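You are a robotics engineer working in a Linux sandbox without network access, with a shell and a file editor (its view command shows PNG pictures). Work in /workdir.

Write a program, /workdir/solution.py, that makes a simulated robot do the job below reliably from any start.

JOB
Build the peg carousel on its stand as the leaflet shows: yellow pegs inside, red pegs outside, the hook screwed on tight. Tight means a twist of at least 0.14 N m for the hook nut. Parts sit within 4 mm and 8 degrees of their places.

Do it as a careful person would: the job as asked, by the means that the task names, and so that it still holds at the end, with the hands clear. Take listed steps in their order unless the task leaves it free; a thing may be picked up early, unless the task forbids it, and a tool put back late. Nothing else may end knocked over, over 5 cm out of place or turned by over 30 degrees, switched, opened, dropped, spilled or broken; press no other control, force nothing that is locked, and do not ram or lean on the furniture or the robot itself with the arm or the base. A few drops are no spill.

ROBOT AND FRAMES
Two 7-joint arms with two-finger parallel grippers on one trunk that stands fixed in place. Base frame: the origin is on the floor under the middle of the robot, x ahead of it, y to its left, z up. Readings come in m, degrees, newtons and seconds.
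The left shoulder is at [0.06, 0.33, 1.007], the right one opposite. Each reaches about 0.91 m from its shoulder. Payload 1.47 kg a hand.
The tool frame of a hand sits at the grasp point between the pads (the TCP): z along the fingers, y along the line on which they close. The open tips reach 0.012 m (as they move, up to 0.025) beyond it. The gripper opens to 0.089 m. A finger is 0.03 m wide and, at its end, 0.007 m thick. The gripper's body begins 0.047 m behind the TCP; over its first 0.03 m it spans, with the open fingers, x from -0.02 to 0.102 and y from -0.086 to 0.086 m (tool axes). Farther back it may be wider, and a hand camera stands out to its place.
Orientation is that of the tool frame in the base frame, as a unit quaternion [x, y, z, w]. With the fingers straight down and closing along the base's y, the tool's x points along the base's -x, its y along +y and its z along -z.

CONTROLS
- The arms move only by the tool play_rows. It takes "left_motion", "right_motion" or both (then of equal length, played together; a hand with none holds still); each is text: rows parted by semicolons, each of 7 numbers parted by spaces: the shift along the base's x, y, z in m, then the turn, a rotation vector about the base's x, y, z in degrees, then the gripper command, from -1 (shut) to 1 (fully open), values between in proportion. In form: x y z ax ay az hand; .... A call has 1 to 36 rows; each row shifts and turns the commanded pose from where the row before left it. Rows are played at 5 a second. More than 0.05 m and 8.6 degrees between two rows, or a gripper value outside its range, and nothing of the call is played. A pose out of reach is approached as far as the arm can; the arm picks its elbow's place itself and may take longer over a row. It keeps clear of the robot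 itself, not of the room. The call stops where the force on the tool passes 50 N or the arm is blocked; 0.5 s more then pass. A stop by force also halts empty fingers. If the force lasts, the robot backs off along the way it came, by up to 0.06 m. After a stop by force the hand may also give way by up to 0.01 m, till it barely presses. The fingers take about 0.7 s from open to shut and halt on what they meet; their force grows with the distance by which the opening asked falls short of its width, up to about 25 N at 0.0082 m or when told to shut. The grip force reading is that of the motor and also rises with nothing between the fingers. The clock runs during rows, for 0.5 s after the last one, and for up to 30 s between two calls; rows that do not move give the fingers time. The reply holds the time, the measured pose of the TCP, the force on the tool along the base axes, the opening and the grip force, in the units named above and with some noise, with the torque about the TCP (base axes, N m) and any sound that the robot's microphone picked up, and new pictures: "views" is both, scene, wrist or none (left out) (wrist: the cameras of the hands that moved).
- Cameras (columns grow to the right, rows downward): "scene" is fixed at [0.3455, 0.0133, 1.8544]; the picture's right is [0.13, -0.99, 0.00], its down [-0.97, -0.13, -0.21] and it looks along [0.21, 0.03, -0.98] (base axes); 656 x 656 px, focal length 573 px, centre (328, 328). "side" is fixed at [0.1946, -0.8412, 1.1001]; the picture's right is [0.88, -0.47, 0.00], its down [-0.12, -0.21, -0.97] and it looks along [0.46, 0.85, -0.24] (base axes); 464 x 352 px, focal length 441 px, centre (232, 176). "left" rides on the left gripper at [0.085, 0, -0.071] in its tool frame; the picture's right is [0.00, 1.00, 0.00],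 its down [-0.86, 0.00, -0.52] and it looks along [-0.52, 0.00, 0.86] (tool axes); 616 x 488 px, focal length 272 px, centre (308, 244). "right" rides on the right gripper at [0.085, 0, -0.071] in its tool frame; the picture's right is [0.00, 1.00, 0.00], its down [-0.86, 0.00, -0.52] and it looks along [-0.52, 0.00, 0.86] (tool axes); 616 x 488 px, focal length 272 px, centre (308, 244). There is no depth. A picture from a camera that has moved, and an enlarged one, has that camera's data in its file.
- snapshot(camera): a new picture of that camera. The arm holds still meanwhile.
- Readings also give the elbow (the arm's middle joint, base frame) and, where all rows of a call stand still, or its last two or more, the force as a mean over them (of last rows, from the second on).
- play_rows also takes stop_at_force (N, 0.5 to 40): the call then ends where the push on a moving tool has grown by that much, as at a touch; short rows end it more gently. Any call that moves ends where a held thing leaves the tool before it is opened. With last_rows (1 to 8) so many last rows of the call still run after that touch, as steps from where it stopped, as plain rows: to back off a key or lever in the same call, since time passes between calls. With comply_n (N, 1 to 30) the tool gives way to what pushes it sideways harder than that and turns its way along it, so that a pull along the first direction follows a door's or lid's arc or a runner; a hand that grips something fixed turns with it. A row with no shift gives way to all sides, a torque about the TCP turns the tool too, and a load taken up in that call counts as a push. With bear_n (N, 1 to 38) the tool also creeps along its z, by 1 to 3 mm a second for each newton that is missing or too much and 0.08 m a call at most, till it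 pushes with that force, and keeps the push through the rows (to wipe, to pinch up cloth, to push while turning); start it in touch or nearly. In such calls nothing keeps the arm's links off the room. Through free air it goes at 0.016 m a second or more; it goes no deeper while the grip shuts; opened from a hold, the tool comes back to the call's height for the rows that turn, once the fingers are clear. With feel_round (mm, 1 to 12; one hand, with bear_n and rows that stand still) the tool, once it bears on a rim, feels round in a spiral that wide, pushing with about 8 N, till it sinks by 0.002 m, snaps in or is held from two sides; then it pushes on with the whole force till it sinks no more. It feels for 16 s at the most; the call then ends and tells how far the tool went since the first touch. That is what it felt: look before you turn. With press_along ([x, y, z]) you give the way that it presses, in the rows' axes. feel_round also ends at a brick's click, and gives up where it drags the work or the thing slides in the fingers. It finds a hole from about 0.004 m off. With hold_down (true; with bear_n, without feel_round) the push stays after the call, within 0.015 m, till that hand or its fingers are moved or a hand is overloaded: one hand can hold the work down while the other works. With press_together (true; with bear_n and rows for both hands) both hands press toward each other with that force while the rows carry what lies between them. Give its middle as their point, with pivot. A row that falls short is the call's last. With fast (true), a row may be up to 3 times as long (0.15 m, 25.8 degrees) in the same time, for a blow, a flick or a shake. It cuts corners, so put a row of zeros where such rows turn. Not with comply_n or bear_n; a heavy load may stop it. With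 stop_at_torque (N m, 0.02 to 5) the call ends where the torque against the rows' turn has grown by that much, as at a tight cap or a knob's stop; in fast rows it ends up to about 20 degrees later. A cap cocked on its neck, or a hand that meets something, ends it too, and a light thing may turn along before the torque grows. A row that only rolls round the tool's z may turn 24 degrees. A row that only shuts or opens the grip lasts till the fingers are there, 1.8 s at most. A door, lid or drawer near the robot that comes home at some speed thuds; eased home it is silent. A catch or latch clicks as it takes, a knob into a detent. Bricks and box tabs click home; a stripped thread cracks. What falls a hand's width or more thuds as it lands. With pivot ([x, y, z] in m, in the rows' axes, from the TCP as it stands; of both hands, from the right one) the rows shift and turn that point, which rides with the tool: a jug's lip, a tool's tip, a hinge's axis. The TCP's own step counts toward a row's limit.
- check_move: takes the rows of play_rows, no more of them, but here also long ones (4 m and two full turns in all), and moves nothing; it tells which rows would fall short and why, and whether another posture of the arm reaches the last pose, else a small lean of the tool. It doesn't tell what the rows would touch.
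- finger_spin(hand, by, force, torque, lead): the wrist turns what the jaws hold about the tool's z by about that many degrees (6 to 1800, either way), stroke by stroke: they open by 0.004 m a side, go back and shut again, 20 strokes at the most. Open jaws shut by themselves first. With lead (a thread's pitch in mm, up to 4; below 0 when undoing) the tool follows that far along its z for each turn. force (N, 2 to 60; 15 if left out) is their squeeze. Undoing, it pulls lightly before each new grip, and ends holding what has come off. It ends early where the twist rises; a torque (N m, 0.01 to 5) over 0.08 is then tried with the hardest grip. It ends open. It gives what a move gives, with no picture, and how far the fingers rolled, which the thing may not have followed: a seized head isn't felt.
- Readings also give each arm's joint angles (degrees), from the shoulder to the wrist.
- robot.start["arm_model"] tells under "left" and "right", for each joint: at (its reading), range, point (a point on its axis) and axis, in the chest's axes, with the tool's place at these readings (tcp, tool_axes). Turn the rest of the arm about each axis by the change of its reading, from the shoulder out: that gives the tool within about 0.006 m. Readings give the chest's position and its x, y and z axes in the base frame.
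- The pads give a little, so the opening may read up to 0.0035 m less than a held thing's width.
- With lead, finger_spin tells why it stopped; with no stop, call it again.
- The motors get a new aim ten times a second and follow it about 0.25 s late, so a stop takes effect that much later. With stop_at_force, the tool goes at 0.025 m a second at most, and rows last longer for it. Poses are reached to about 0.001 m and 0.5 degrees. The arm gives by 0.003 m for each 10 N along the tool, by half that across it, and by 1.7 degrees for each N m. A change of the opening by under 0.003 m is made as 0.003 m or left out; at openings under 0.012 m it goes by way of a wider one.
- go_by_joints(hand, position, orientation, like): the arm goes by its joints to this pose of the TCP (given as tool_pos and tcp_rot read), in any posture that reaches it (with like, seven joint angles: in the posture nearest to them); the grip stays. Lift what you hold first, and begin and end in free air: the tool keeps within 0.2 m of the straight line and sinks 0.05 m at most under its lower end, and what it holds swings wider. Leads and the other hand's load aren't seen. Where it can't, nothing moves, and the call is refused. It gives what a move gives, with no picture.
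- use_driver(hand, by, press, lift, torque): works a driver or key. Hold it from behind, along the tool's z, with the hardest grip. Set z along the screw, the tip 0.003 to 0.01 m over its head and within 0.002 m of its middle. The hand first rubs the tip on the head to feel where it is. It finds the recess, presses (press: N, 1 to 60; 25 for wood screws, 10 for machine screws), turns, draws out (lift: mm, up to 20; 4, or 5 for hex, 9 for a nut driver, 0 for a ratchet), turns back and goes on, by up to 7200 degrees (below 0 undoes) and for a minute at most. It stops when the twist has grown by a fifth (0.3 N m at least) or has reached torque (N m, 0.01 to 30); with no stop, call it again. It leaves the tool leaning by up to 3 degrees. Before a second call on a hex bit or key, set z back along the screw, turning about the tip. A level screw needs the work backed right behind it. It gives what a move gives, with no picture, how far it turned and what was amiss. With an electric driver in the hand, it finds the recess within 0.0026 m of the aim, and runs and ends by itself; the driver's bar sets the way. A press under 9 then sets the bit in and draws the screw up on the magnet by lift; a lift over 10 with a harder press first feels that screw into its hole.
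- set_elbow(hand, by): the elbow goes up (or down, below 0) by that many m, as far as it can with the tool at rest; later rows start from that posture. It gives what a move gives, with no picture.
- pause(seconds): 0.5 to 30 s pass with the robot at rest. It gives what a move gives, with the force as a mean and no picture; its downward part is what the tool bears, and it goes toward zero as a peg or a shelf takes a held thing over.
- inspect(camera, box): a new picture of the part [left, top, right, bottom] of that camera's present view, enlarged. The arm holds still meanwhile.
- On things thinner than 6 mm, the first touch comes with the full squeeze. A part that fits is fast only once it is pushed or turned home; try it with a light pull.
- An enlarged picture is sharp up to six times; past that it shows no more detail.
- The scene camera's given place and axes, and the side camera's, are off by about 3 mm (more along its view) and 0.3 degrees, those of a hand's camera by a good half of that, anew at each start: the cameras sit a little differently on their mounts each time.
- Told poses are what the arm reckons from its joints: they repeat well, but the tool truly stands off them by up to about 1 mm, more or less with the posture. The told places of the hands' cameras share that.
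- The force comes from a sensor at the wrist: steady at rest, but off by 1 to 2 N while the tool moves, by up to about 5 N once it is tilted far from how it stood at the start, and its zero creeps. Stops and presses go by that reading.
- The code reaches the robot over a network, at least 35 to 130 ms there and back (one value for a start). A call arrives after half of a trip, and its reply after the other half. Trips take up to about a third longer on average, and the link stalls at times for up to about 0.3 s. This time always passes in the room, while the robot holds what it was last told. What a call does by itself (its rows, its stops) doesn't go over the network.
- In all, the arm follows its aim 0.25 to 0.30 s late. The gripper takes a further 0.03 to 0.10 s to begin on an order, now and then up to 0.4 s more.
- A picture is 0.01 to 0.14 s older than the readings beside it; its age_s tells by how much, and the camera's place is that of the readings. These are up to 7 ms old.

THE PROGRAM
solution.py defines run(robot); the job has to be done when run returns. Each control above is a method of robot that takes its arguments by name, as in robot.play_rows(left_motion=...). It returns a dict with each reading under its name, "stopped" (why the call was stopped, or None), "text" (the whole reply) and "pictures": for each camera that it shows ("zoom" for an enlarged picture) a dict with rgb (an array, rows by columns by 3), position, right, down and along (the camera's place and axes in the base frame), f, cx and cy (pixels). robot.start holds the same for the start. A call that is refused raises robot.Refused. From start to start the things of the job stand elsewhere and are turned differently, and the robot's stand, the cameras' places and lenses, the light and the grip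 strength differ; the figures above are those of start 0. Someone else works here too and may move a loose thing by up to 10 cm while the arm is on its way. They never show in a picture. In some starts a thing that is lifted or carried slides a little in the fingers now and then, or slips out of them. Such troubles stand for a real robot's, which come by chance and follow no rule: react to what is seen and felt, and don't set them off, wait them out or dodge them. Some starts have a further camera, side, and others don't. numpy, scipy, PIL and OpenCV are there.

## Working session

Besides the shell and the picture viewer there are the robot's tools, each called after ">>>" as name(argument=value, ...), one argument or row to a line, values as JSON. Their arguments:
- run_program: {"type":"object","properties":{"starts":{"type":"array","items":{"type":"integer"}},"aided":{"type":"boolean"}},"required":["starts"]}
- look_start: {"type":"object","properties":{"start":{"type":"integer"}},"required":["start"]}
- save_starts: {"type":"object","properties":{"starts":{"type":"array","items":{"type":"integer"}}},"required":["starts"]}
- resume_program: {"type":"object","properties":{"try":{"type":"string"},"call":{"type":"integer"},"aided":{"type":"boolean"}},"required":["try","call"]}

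Start 0 reads:
t: 0.0
left_tool_pos: [0.429, 0.1729, 1.0609]
left_tcp_rot: [0.001, 1.0, 0.0, -0.001]
left_contact_force: [0.0, 0.0, 0.0]
left_torque: [0.0, 0.0, 0.0]
left_opening: 0.0889
left_grasp_force: 0.1
left_joint angles: [66.2, -19.5, -36.5, 116.8, -11.6, 79.4, -146.5]
left_elbow: [0.0651, 0.3949, 1.297]
right_tool_pos: [0.3713, -0.1245, 1.0762]
right_tcp_rot: [0.0, 1.0, 0.0, 0.0]
right_contact_force: [0.0, 0.0, 0.0]
right_torque: [0.0, 0.0, 0.0]
right_opening: 0.0889
right_grasp_force: 0.1
right_joint angles: [56.9, -21.9, -19.0, 119.3, -7.0, 81.5, -139.8]
right_elbow: [0.0399, -0.392, 1.2972]
chest position: [0.0001, 0.0, 1.0069]
chest axes: [[1.0, 0.0, 0.0], [0.0, 1.0, 0.0], [0.0, 0.0, 1.0]]
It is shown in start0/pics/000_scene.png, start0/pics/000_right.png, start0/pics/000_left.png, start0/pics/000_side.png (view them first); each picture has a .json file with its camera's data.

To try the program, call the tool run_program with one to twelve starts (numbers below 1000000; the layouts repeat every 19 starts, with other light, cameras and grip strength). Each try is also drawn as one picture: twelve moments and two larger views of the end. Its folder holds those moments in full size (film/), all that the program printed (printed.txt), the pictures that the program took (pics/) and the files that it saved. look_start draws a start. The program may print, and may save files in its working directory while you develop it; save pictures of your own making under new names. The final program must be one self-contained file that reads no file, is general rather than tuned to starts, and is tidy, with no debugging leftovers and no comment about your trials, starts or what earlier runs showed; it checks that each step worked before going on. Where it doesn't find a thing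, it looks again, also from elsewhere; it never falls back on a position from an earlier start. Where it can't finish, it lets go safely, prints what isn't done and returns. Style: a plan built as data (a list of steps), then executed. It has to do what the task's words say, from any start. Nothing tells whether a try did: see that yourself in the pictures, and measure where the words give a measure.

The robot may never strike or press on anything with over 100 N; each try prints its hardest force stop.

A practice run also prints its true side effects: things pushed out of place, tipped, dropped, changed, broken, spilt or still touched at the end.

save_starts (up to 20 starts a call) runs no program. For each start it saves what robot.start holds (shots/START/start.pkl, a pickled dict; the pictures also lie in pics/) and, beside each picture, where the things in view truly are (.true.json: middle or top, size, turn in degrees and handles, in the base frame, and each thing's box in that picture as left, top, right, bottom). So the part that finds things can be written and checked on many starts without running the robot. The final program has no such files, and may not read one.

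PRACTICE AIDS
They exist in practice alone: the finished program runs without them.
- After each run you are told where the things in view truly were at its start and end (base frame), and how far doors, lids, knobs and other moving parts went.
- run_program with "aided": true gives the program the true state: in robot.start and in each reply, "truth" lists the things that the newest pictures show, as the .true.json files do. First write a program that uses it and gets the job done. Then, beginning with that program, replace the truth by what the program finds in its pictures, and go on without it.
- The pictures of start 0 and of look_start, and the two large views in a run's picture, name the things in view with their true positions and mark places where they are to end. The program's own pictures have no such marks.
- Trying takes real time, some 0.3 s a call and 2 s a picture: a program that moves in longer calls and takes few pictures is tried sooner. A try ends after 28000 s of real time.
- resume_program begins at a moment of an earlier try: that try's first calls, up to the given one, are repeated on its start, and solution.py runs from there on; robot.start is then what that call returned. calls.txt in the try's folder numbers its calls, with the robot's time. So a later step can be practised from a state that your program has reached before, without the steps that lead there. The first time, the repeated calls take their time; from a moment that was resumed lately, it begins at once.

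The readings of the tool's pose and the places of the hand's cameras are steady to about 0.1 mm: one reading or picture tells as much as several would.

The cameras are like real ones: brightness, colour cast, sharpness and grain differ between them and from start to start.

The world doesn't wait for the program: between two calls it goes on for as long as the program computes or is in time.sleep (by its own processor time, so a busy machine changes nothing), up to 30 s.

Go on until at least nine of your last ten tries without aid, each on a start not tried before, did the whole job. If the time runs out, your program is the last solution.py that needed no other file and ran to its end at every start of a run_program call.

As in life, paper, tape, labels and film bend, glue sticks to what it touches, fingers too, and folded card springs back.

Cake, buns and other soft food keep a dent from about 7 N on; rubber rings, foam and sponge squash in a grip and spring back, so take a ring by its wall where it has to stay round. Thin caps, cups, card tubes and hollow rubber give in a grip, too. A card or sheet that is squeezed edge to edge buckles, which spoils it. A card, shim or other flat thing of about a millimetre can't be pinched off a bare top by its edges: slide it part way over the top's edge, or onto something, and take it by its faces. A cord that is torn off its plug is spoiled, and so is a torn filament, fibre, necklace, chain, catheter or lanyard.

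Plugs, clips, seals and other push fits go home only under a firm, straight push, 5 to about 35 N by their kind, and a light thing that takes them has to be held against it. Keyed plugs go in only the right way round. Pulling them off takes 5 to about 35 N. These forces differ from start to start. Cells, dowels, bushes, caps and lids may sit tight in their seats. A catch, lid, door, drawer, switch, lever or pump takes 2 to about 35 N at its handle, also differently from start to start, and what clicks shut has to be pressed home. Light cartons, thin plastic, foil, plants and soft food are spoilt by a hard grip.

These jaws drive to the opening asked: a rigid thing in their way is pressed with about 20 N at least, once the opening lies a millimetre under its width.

```bash
cd /workdir; ls -laR . | head -60; cat start0/pics/*.json
```

```text
.:
total 16
drwxr-xr-x  4 agent agent 4096 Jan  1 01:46 .
drwxr-xr-x 22 root  root  4096 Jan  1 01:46 ..
drwxr-xr-x  2 agent agent 4096 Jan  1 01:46 pics
drwxr-xr-x  3 agent agent 4096 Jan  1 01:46 start0

./pics:
total 8
drwxr-xr-x 2 agent agent 4096 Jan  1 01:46 .
drwxr-xr-x 4 agent agent 4096 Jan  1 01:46 ..

./start0:
total 12
drwxr-xr-x 3 agent agent 4096 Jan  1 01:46 .
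drwxr-xr-x 4 agent agent 4096 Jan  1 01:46 ..
drwxr-xr-x 2 agent agent 4096 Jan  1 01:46 pics

./start0/pics:
total 1868
drwxr-xr-x 2 agent agent   4096 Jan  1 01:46 .
drwxr-xr-x 3 agent agent   4096 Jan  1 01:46 ..
-rw-r--r-- 1 agent agent    192 Jan  1  1970 000_left.json
-rw-r--r-- 1 agent agent 486332 Jan  1  1970 000_left.png
-rw-r--r-- 1 agent agent    196 Jan  1  1970 000_right.json
-rw-r--r-- 1 agent agent 392663 Jan  1  1970 000_right.png
-rw-r--r-- 1 agent agent    196 Jan  1  1970 000_scene.json
-rw-r--r-- 1 agent agent 710145 Jan  1  1970 000_scene.png
-rw-r--r-- 1 agent agent    199 Jan  1  1970 000_side.json
-rw-r--r-- 1 agent agent 292298 Jan  1  1970 000_side.png
{"position": [0.3438, 0.1743, 1.1312], "right": [0.0, 1.0, 0.0014], "down": [0.8562, -0.0008, 0.5167], "along": [0.5167, 0.0012, -0.8562], "f": 271.6, "cx": 308.0, "cy": 244.0, "age_s": 0.078}{"position": [0.2865, -0.1251, 1.1461], "right": [-0.0009, 1.0, 0.0004], "down": [0.8553, 0.0005, 0.5181], "along": [0.5181, 0.0008, -0.8553], "f": 271.6, "cx": 308.0, "cy": 244.0, "age_s": 0.108}{"position": [0.3455, 0.0133, 1.8544], "right": [0.1289, -0.9917, 0.0], "down": [-0.9697, -0.126, -0.2095], "along": [0.2078, 0.027, -0.9778], "f": 573.1, "cx": 328.0, "cy": 328.0, "age_s": 0.106}{"position": [0.1946, -0.8412, 1.1001], "right": [0.8806, -0.4738, 0.0], "down": [-0.1151, -0.2139, -0.9701], "along": [0.4596, 0.8543, -0.2429], "f": 441.4, "cx": 232.0, "cy": 176.0, "age_s": 0.111}
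```

View /workdir/start0/pics/000_scene.png

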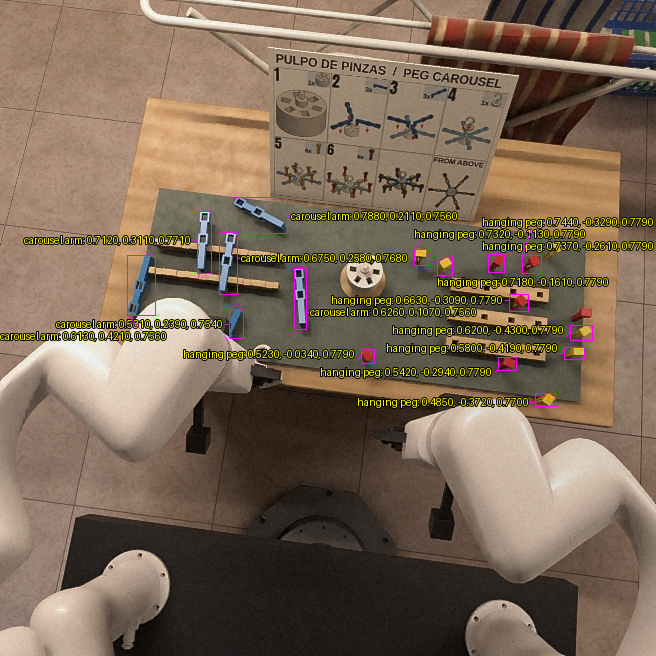

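View /workdir/start0/pics/000_right.png

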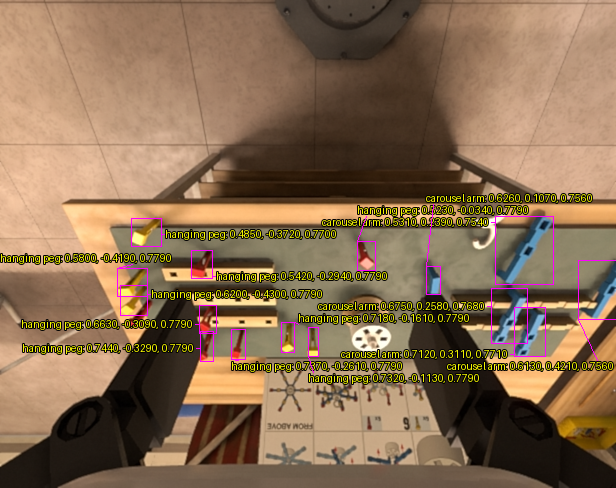

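View /workdir/start0/pics/000_left.png

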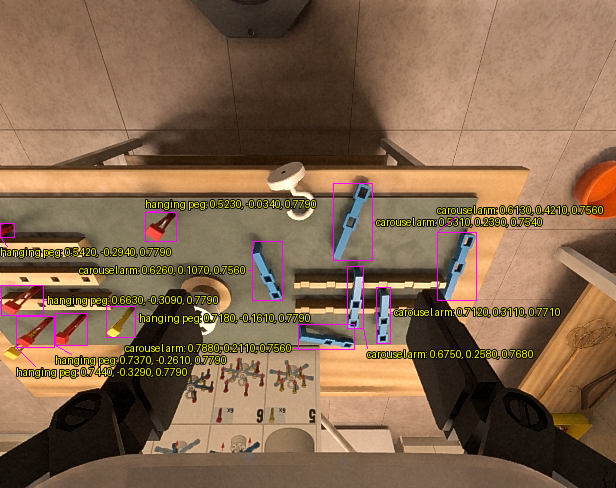

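View /workdir/start0/pics/000_side.png

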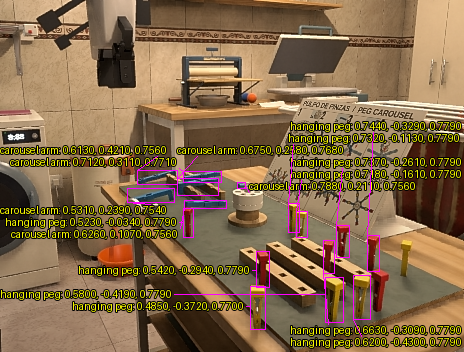

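>>> save_starts(
  starts=[0,1,2,3,4,5,6,7,8,9,10,11,12,13,14,15,16,17,18],
)

```text
shots/0: start.pkl, pics/000_scene.true.json, pics/000_right.true.json, pics/000_left.true.json, pics/000_side.true.json
shots/1: start.pkl, pics/000_scene.true.json, pics/000_right.true.json, pics/000_left.true.json, pics/000_side.true.json
shots/2: start.pkl, pics/000_scene.true.json, pics/000_right.true.json, pics/000_left.true.json, pics/000_side.true.json
shots/3: start.pkl, pics/000_scene.true.json, pics/000_right.true.json, pics/000_left.true.json, pics/000_side.true.json
shots/4: start.pkl, pics/000_scene.true.json, pics/000_right.true.json, pics/000_left.true.json, pics/000_side.true.json
shots/5: start.pkl, pics/000_scene.true.json, pics/000_right.true.json, pics/000_left.true.json, pics/000_side.true.json
shots/6: start.pkl, pics/000_scene.true.json, pics/000_right.true.json, pics/000_left.true.json, pics/000_side.true.json
shots/7: start.pkl, pics/000_scene.true.json, pics/000_right.true.json, pics/000_left.true.json, pics/000_side.true.json
shots/8: start.pkl, pics/000_scene.true.json, pics/000_right.true.json, pics/000_left.true.json, pics/000_side.true.json
shots/9: start.pkl, pics/000_scene.true.json, pics/000_right.true.json, pics/000_left.true.json, pics/000_side.true.json
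shots/10: start.pkl, pics/000_scene.true.json, pics/000_right.true.json, pics/000_left.true.json, pics/000_side.true.json
shots/11: start.pkl, pics/000_scene.true.json, pics/000_right.true.json, pics/000_left.true.json, pics/000_side.true.json
shots/12: start.pkl, pics/000_scene.true.json, pics/000_right.true.json, pics/000_left.true.json, pics/000_side.true.json
shots/13: start.pkl, pics/000_scene.true.json, pics/000_right.true.json, pics/000_left.true.json, pics/000_side.true.json
shots/14: start.pkl, pics/000_scene.true.json, pics/000_right.true.json, pics/000_left.true.json, pics/000_side.true.json
shots/15: start.pkl, pics/000_scene.true.json, pics/000_right.true.json, pics/000_left.true.json, pics/000_side.true.json
shots/16: start.pkl, pics/000_scene.true.json, pics/000_right.true.json, pics/000_left.true.json, pics/000_side.true.json
shots/17: start.pkl, pics/000_scene.true.json, pics/000_right.true.json, pics/000_left.true.json, pics/000_side.true.json
shots/18: start.pkl, pics/000_scene.true.json, pics/000_right.true.json, pics/000_left.true.json, pics/000_side.true.json
```

```bash
cd /workdir; nproc; free -g; python3 -c "import sys,numpy,scipy,cv2,PIL;print(sys.version,numpy.__version__,scipy.__version__,cv2.__version__,PIL.__version__)"; pip list 2>/dev/null
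```

```text
2
               total        used        free      shared  buff/cache   available
Mem:               3           0           3           0           0           3
Swap:              0           0           0
3.13.15 (main, Aug  5 2026, 12:25:43) [GCC 15.3.0] 2.3.5 1.16.1 4.12.0 12.3.0
```

```bash
cd /workdir; ls -la shots/0 shots/0/pics; cat shots/0/pics/000_scene.true.json; echo; python3 -c "
import pickle
d=pickle.load(open('shots/0/start.pkl','rb'))
for k,v in d.items():
    if k=='pictures':
        for n,p in v.items(): print(n,{a:(b if a!='rgb' else b.shape) for a,b in p.items()})
    else: print(k,':',v)
"
```

```text
shots/0:
total 3520
drwxr-xr-x  3 agent agent    4096 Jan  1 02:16 .
drwxr-xr-x 21 agent agent    4096 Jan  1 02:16 ..
drwxr-xr-x  2 agent agent    4096 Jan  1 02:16 pics
-rw-r--r--  1 agent agent 3589660 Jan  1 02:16 start.pkl

shots/0/pics:
total 1880
drwxr-xr-x 2 agent agent   4096 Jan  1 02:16 .
drwxr-xr-x 3 agent agent   4096 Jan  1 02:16 ..
-rw-r--r-- 1 agent agent    192 Jan  1  1970 000_left.json
-rw-r--r-- 1 agent agent 494365 Jan  1  1970 000_left.png
-rw-r--r-- 1 agent agent   2656 Jan  1  1970 000_left.true.json
-rw-r--r-- 1 agent agent    196 Jan  1  1970 000_right.json
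-rw-r--r-- 1 agent agent 381983 Jan  1  1970 000_right.png
-rw-r--r-- 1 agent agent   2753 Jan  1  1970 000_right.true.json
-rw-r--r-- 1 agent agent    196 Jan  1  1970 000_scene.json
-rw-r--r-- 1 agent agent 723600 Jan  1  1970 000_scene.png
-rw-r--r-- 1 agent agent   2782 Jan  1  1970 000_scene.true.json
-rw-r--r-- 1 agent agent    199 Jan  1  1970 000_side.json
-rw-r--r-- 1 agent agent 275699 Jan  1  1970 000_side.png
-rw-r--r-- 1 agent agent   2782 Jan  1  1970 000_side.true.json
{"time_s": 0.0, "things": [{"name": "carousel arm", "centre": [0.788, 0.211, 0.756], "size": [0.119, 0.019, 0.032], "yaw": 65.0, "tilt": 11, "foot_top_z": [0.729, 0.783], "box": [233, 197, 287, 233]}, {"name": "hanging peg", "centre": [0.485, -0.372, 0.77], "size": [0.02, 0.016, 0.061], "yaw": -31.0, "tilt": 0, "foot_top_z": [0.74, 0.801], "box": [535, 393, 555, 406]}, {"name": "hanging peg", "centre": [0.663, -0.309, 0.779], "size": [0.02, 0.016, 0.061], "yaw": 42.0, "tilt": 0, "foot_top_z": [0.749, 0.81], "box": [509, 294, 528, 311]}, {"name": "carousel arm", "centre": [0.531, 0.239, 0.754], "size": [0.119, 0.019, 0.032], "yaw": 161.0, "tilt": 14, "foot_top_z": [0.724, 0.784], "box": [229, 309, 243, 338]}, {"name": "hanging peg", "centre": [0.718, -0.161, 0.779], "size": [0.02, 0.016, 0.061], "yaw": -52.0, "tilt": 0, "foot_top_z": [0.749, 0.81], "box": [437, 257, 452, 275]}, {"name": "hanging peg", "centre": [0.737, -0.261, 0.779], "size": [0.02, 0.016, 0.061], "yaw": 159.0, "tilt": 0, "foot_top_z": [0.749, 0.81], "box": [488, 254, 504, 272]}, {"name": "carousel arm", "centre": [0.712, 0.311, 0.771], "size": [0.119, 0.019, 0.032], "yaw": 6.0, "tilt": 0, "foot_top_z": [0.755, 0.787], "box": [197, 211, 211, 273]}, {"name": "hanging peg", "centre": [0.62, -0.43, 0.779], "size": [0.02, 0.016,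 0.061], "yaw": -54.0, "tilt": 0, "foot_top_z": [0.749, 0.81], "box": [570, 325, 592, 340]}, {"name": "hanging peg", "centre": [0.523, -0.034, 0.779], "size": [0.02, 0.016, 0.061], "yaw": 48.0, "tilt": 0, "foot_top_z": [0.749, 0.81], "box": [361, 349, 374, 363]}, {"name": "carousel arm", "centre": [0.675, 0.258, 0.768], "size": [0.119, 0.019, 0.032], "yaw": 0.0, "tilt": 0, "foot_top_z": [0.752, 0.784], "box": [219, 232, 237, 294]}, {"name": "hanging peg", "centre": [0.58, -0.419, 0.779], "size": [0.02, 0.016, 0.061], "yaw": -84.0, "tilt": 0, "foot_top_z": [0.749, 0.81], "box": [564, 347, 584, 359]}, {"name": "hanging peg", "centre": [0.542, -0.294, 0.779], "size": [0.02, 0.016, 0.061], "yaw": 74.0, "tilt": 0, "foot_top_z": [0.749, 0.81], "box": [498, 357, 516, 370]}, {"name": "carousel arm", "centre": [0.613, 0.421, 0.756], "size": [0.119, 0.019, 0.032], "yaw": 172.0, "tilt": 11, "foot_top_z": [0.729, 0.783], "box": [127, 255, 155, 315]}, {"name": "hanging peg", "centre": [0.732, -0.113, 0.779], "size": [0.02, 0.016, 0.061], "yaw": 92.0, "tilt": 0, "foot_top_z": [0.749, 0.81], "box": [414, 249, 427, 265]}, {"name": "hanging peg", "centre": [0.744, -0.329, 0.779], "size": [0.02, 0.016, 0.061], "yaw": -150.0, "tilt": 0, "foot_top_z": [0.749, 0.81], "box": [522, 255, 541, 273]}, {"name": "carousel arm", "centre": [0.626, 0.107, 0.756], "size": [0.119, 0.019, 0.032], "yaw": 12.0, "tilt": 11, "foot_top_z": [0.729, 0.783], "box": [294, 268, 306, 329]}]}
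stopped : None
text : t: 0.0
left_tool_pos: [0.429, 0.1729, 1.0609]
left_tcp_rot: [0.001, 1.0, 0.0, -0.001]
left_contact_force: [0.0, 0.0, 0.0]
left_torque: [0.0, 0.0, 0.0]
left_opening: 0.0889
left_grasp_force: 0.1
left_joint angles: [66.2, -19.5, -36.5, 116.8, -11.6, 79.4, -146.5]
left_elbow: [0.0651, 0.3949, 1.297]
right_tool_pos: [0.3713, -0.1245, 1.0762]
right_tcp_rot: [0.0, 1.0, 0.0, 0.0]
right_contact_force: [0.0, 0.0, 0.0]
right_torque: [0.0, 0.0, 0.0]
right_opening: 0.0889
right_grasp_force: 0.1
right_joint angles: [56.9, -21.9, -19.0, 119.3, -7.0, 81.5, -139.8]
right_elbow: [0.0399, -0.392, 1.2972]
chest position: [0.0001, 0.0, 1.0069]
chest axes: [[1.0, 0.0, 0.0], [0.0, 1.0, 0.0], [0.0, 0.0, 1.0]]
t : 0.0
left_tool_pos : [0.429, 0.1729, 1.0609]
left_tcp_rot : [0.001, 1.0, 0.0, -0.001]
left_contact_force : [0.0, 0.0, 0.0]
left_torque : [0.0, 0.0, 0.0]
left_opening : 0.0889
left_grasp_force : 0.1
left_joint angles : [66.2, -19.5, -36.5, 116.8, -11.6, 79.4, -146.5]
left_elbow : [0.0651, 0.3949, 1.297]
right_tool_pos : [0.3713, -0.1245, 1.0762]
right_tcp_rot : [0.0, 1.0, 0.0, 0.0]
right_contact_force : [0.0, 0.0, 0.0]
right_torque : [0.0, 0.0, 0.0]
right_opening : 0.0889
right_grasp_force : 0.1
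right_joint angles : [56.9, -21.9, -19.0, 119.3, -7.0, 81.5, -139.8]
right_elbow : [0.0399, -0.392, 1.2972]
chest position : [0.0001, 0.0, 1.0069]
chest axes : [[1.0, 0.0, 0.0], [0.0, 1.0, 0.0], [0.0, 0.0, 1.0]]
scene {'position': array([0.3455, 0.0133, 1.8544]), 'right': array([ 0.1289, -0.9917,  0.    ]), 'down': array([-0.9697, -0.126 , -0.2095]), 'along': array([ 0.2078,  0.027 , -0.9778]), 'f': 573.1, 'cx': 328.0, 'cy': 328.0, 'age_s': 0.106, 'rgb': (656, 656, 3)}
right {'position': array([ 0.2865, -0.1251,  1.1461]), 'right': array([-9.e-04,  1.e+00,  4.e-04]), 'down': array([8.553e-01, 5.000e-04, 5.181e-01]), 'along': array([ 5.181e-01,  8.000e-04, -8.553e-01]), 'f': 271.6, 'cx': 308.0, 'cy': 244.0, 'age_s': 0.108, 'rgb': (488, 616, 3)}
left {'position': array([0.3438, 0.1743, 1.1312]), 'right': array([0.    , 1.    , 0.0014]), 'down': array([ 8.562e-01, -8.000e-04,  5.167e-01]), 'along': array([ 0.5167,  0.0012, -0.8562]), 'f': 271.6, 'cx': 308.0, 'cy': 244.0, 'age_s': 0.078, 'rgb': (488, 616, 3)}
side {'position': array([ 0.1946, -0.8412,  1.1001]), 'right': array([ 0.8806, -0.4738,  0.    ]), 'down': array([-0.1151, -0.2139, -0.9701]), 'along': array([ 0.4596,  0.8543, -0.2429]), 'f': 441.4, 'cx': 232.0, 'cy': 176.0, 'age_s': 0.111, 'rgb': (352, 464, 3)}
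arm_model : {'left': {'at': [66.2, -19.47, -36.45, 116.84, -11.6, 79.36, -146.55], 'range': [[-175.0, 175.0], [-116.0, 118.0], [-175.0, 175.0], [-3.0, 181.0], [-175.0, 175.0], [-95.0, 178.0], [-175.0, 175.0]], 'point': [[0.06, 0.33, 0.0], [0.06, 0.33, 0.0], [0.0206, 0.4193, 0.2763], [0.0652, 0.3955, 0.2903], [0.3661, 0.2148, 0.301], [0.3661, 0.2148, 0.301], [0.4293, 0.1729, 0.2038]], 'axis': [[0.0, 0.0, -1.0], [0.9149, 0.4036, 0.0], [0.1345, -0.3049, -0.9428], [0.5099, 0.8372, -0.198], [-0.8189, 0.5428, 0.1866], [0.5525, 0.8335, -0.0005], [0.0019, -0.0007, 1.0]], 'slides': [False, False, False, False, False, False, False], 'tcp': [0.429, 0.173, 0.054], 'tool_axes': [[-1.0, 0.0014, 0.0019], [0.0014, 1.0, 0.0007], [-0.0019, 0.0007, -1.0]]}, 'right': {'at': [56.85, -21.85, -18.96, 119.32, -7.01, 81.54, -139.77], 'range': [[-175.0, 175.0], [-116.0, 118.0], [-175.0, 175.0], [-3.0, 181.0], [-175.0, 175.0], [-95.0, 178.0], [-175.0, 175.0]], 'point': [[0.06, -0.33, 0.0], [0.06, -0.33, 0.0], [0.0004, -0.4213, 0.2719], [0.0398, -0.3921, 0.2904], [0.3133, -0.1733, 0.3159], [0.3133, -0.1733, 0.3159], [0.3713, -0.1242, 0.2189]], 'axis': [[0.0, 0.0, 1.0], [-0.8372, 0.5468, 0.0], [-0.2035, -0.3116, 0.9281], [-0.6269, 0.7696, 0.1209], [0.7553, 0.6385, -0.1476], [-0.6455, 0.7637, 0.0002], [-0.0006, -0.0002, -1.0]], 'slides': [False, False, False, False, False, False, False], 'tcp': [0.3712, -0.1243, 0.0691], 'tool_axes': [[-1.0, 0.0004, 0.0006], [0.0004, 1.0, -0.0002], [-0.0006, -0.0002, -1.0]]}}
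```

View /workdir/shots/0/pics/000_scene.png

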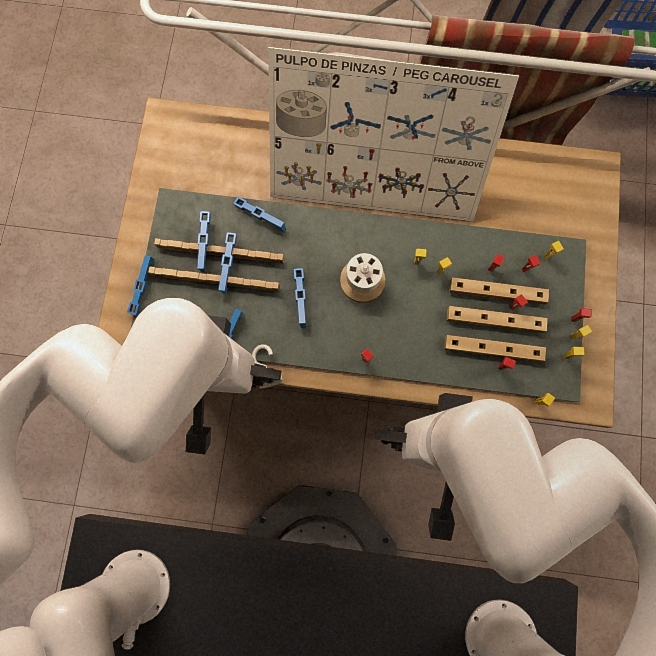

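```bash
cd /workdir; mkdir -p dev; cat > dev/mont.py <<'E'
import sys,cv2,numpy as np
def montage(ims,cols):
    h=max(i.shape[0] for i in ims);w=max(i.shape[1] for i in ims)
    rows=(len(ims)+cols-1)//cols
    M=np.zeros((rows*h,cols*w,3),np.uint8)
    for k,i in enumerate(ims):
        M[k//cols*h:k//cols*h+i.shape[0],k%cols*w:k%cols*w+i.shape[1]]=i
    return M
if __name__=='__main__':
    out=sys.argv[1];cols=int(sys.argv[2]);sc=float(sys.argv[3])
    ims=[]
    for f in sys.argv[4:]:
        i=cv2.imread(f);i=cv2.resize(i,None,fx=sc,fy=sc,interpolation=cv2.INTER_CUBIC if sc>1 else cv2.INTER_AREA)
        cv2.putText(i,f[-28:],(3,12),0,0.4,(0,255,255),1)
        ims.append(i)
    cv2.imwrite(out,montage(ims,cols))
E
python3 - <<'E'
import sys;sys.path.insert(0,'dev')
from mont import *
for a,(lo,hi) in enumerate([(1,10),(10,19)]):
    ims=[]
    for s in range(lo,hi):
        i=cv2.imread(f'shots/{s}/pics/000_scene.png')[:500]
        cv2.putText(i,str(s),(5,25),0,0.9,(0,255,255),2);ims.append(i)
    cv2.imwrite(f'dev/m{a}.png',montage(ims,3))
E
```

```text
(no output)
```

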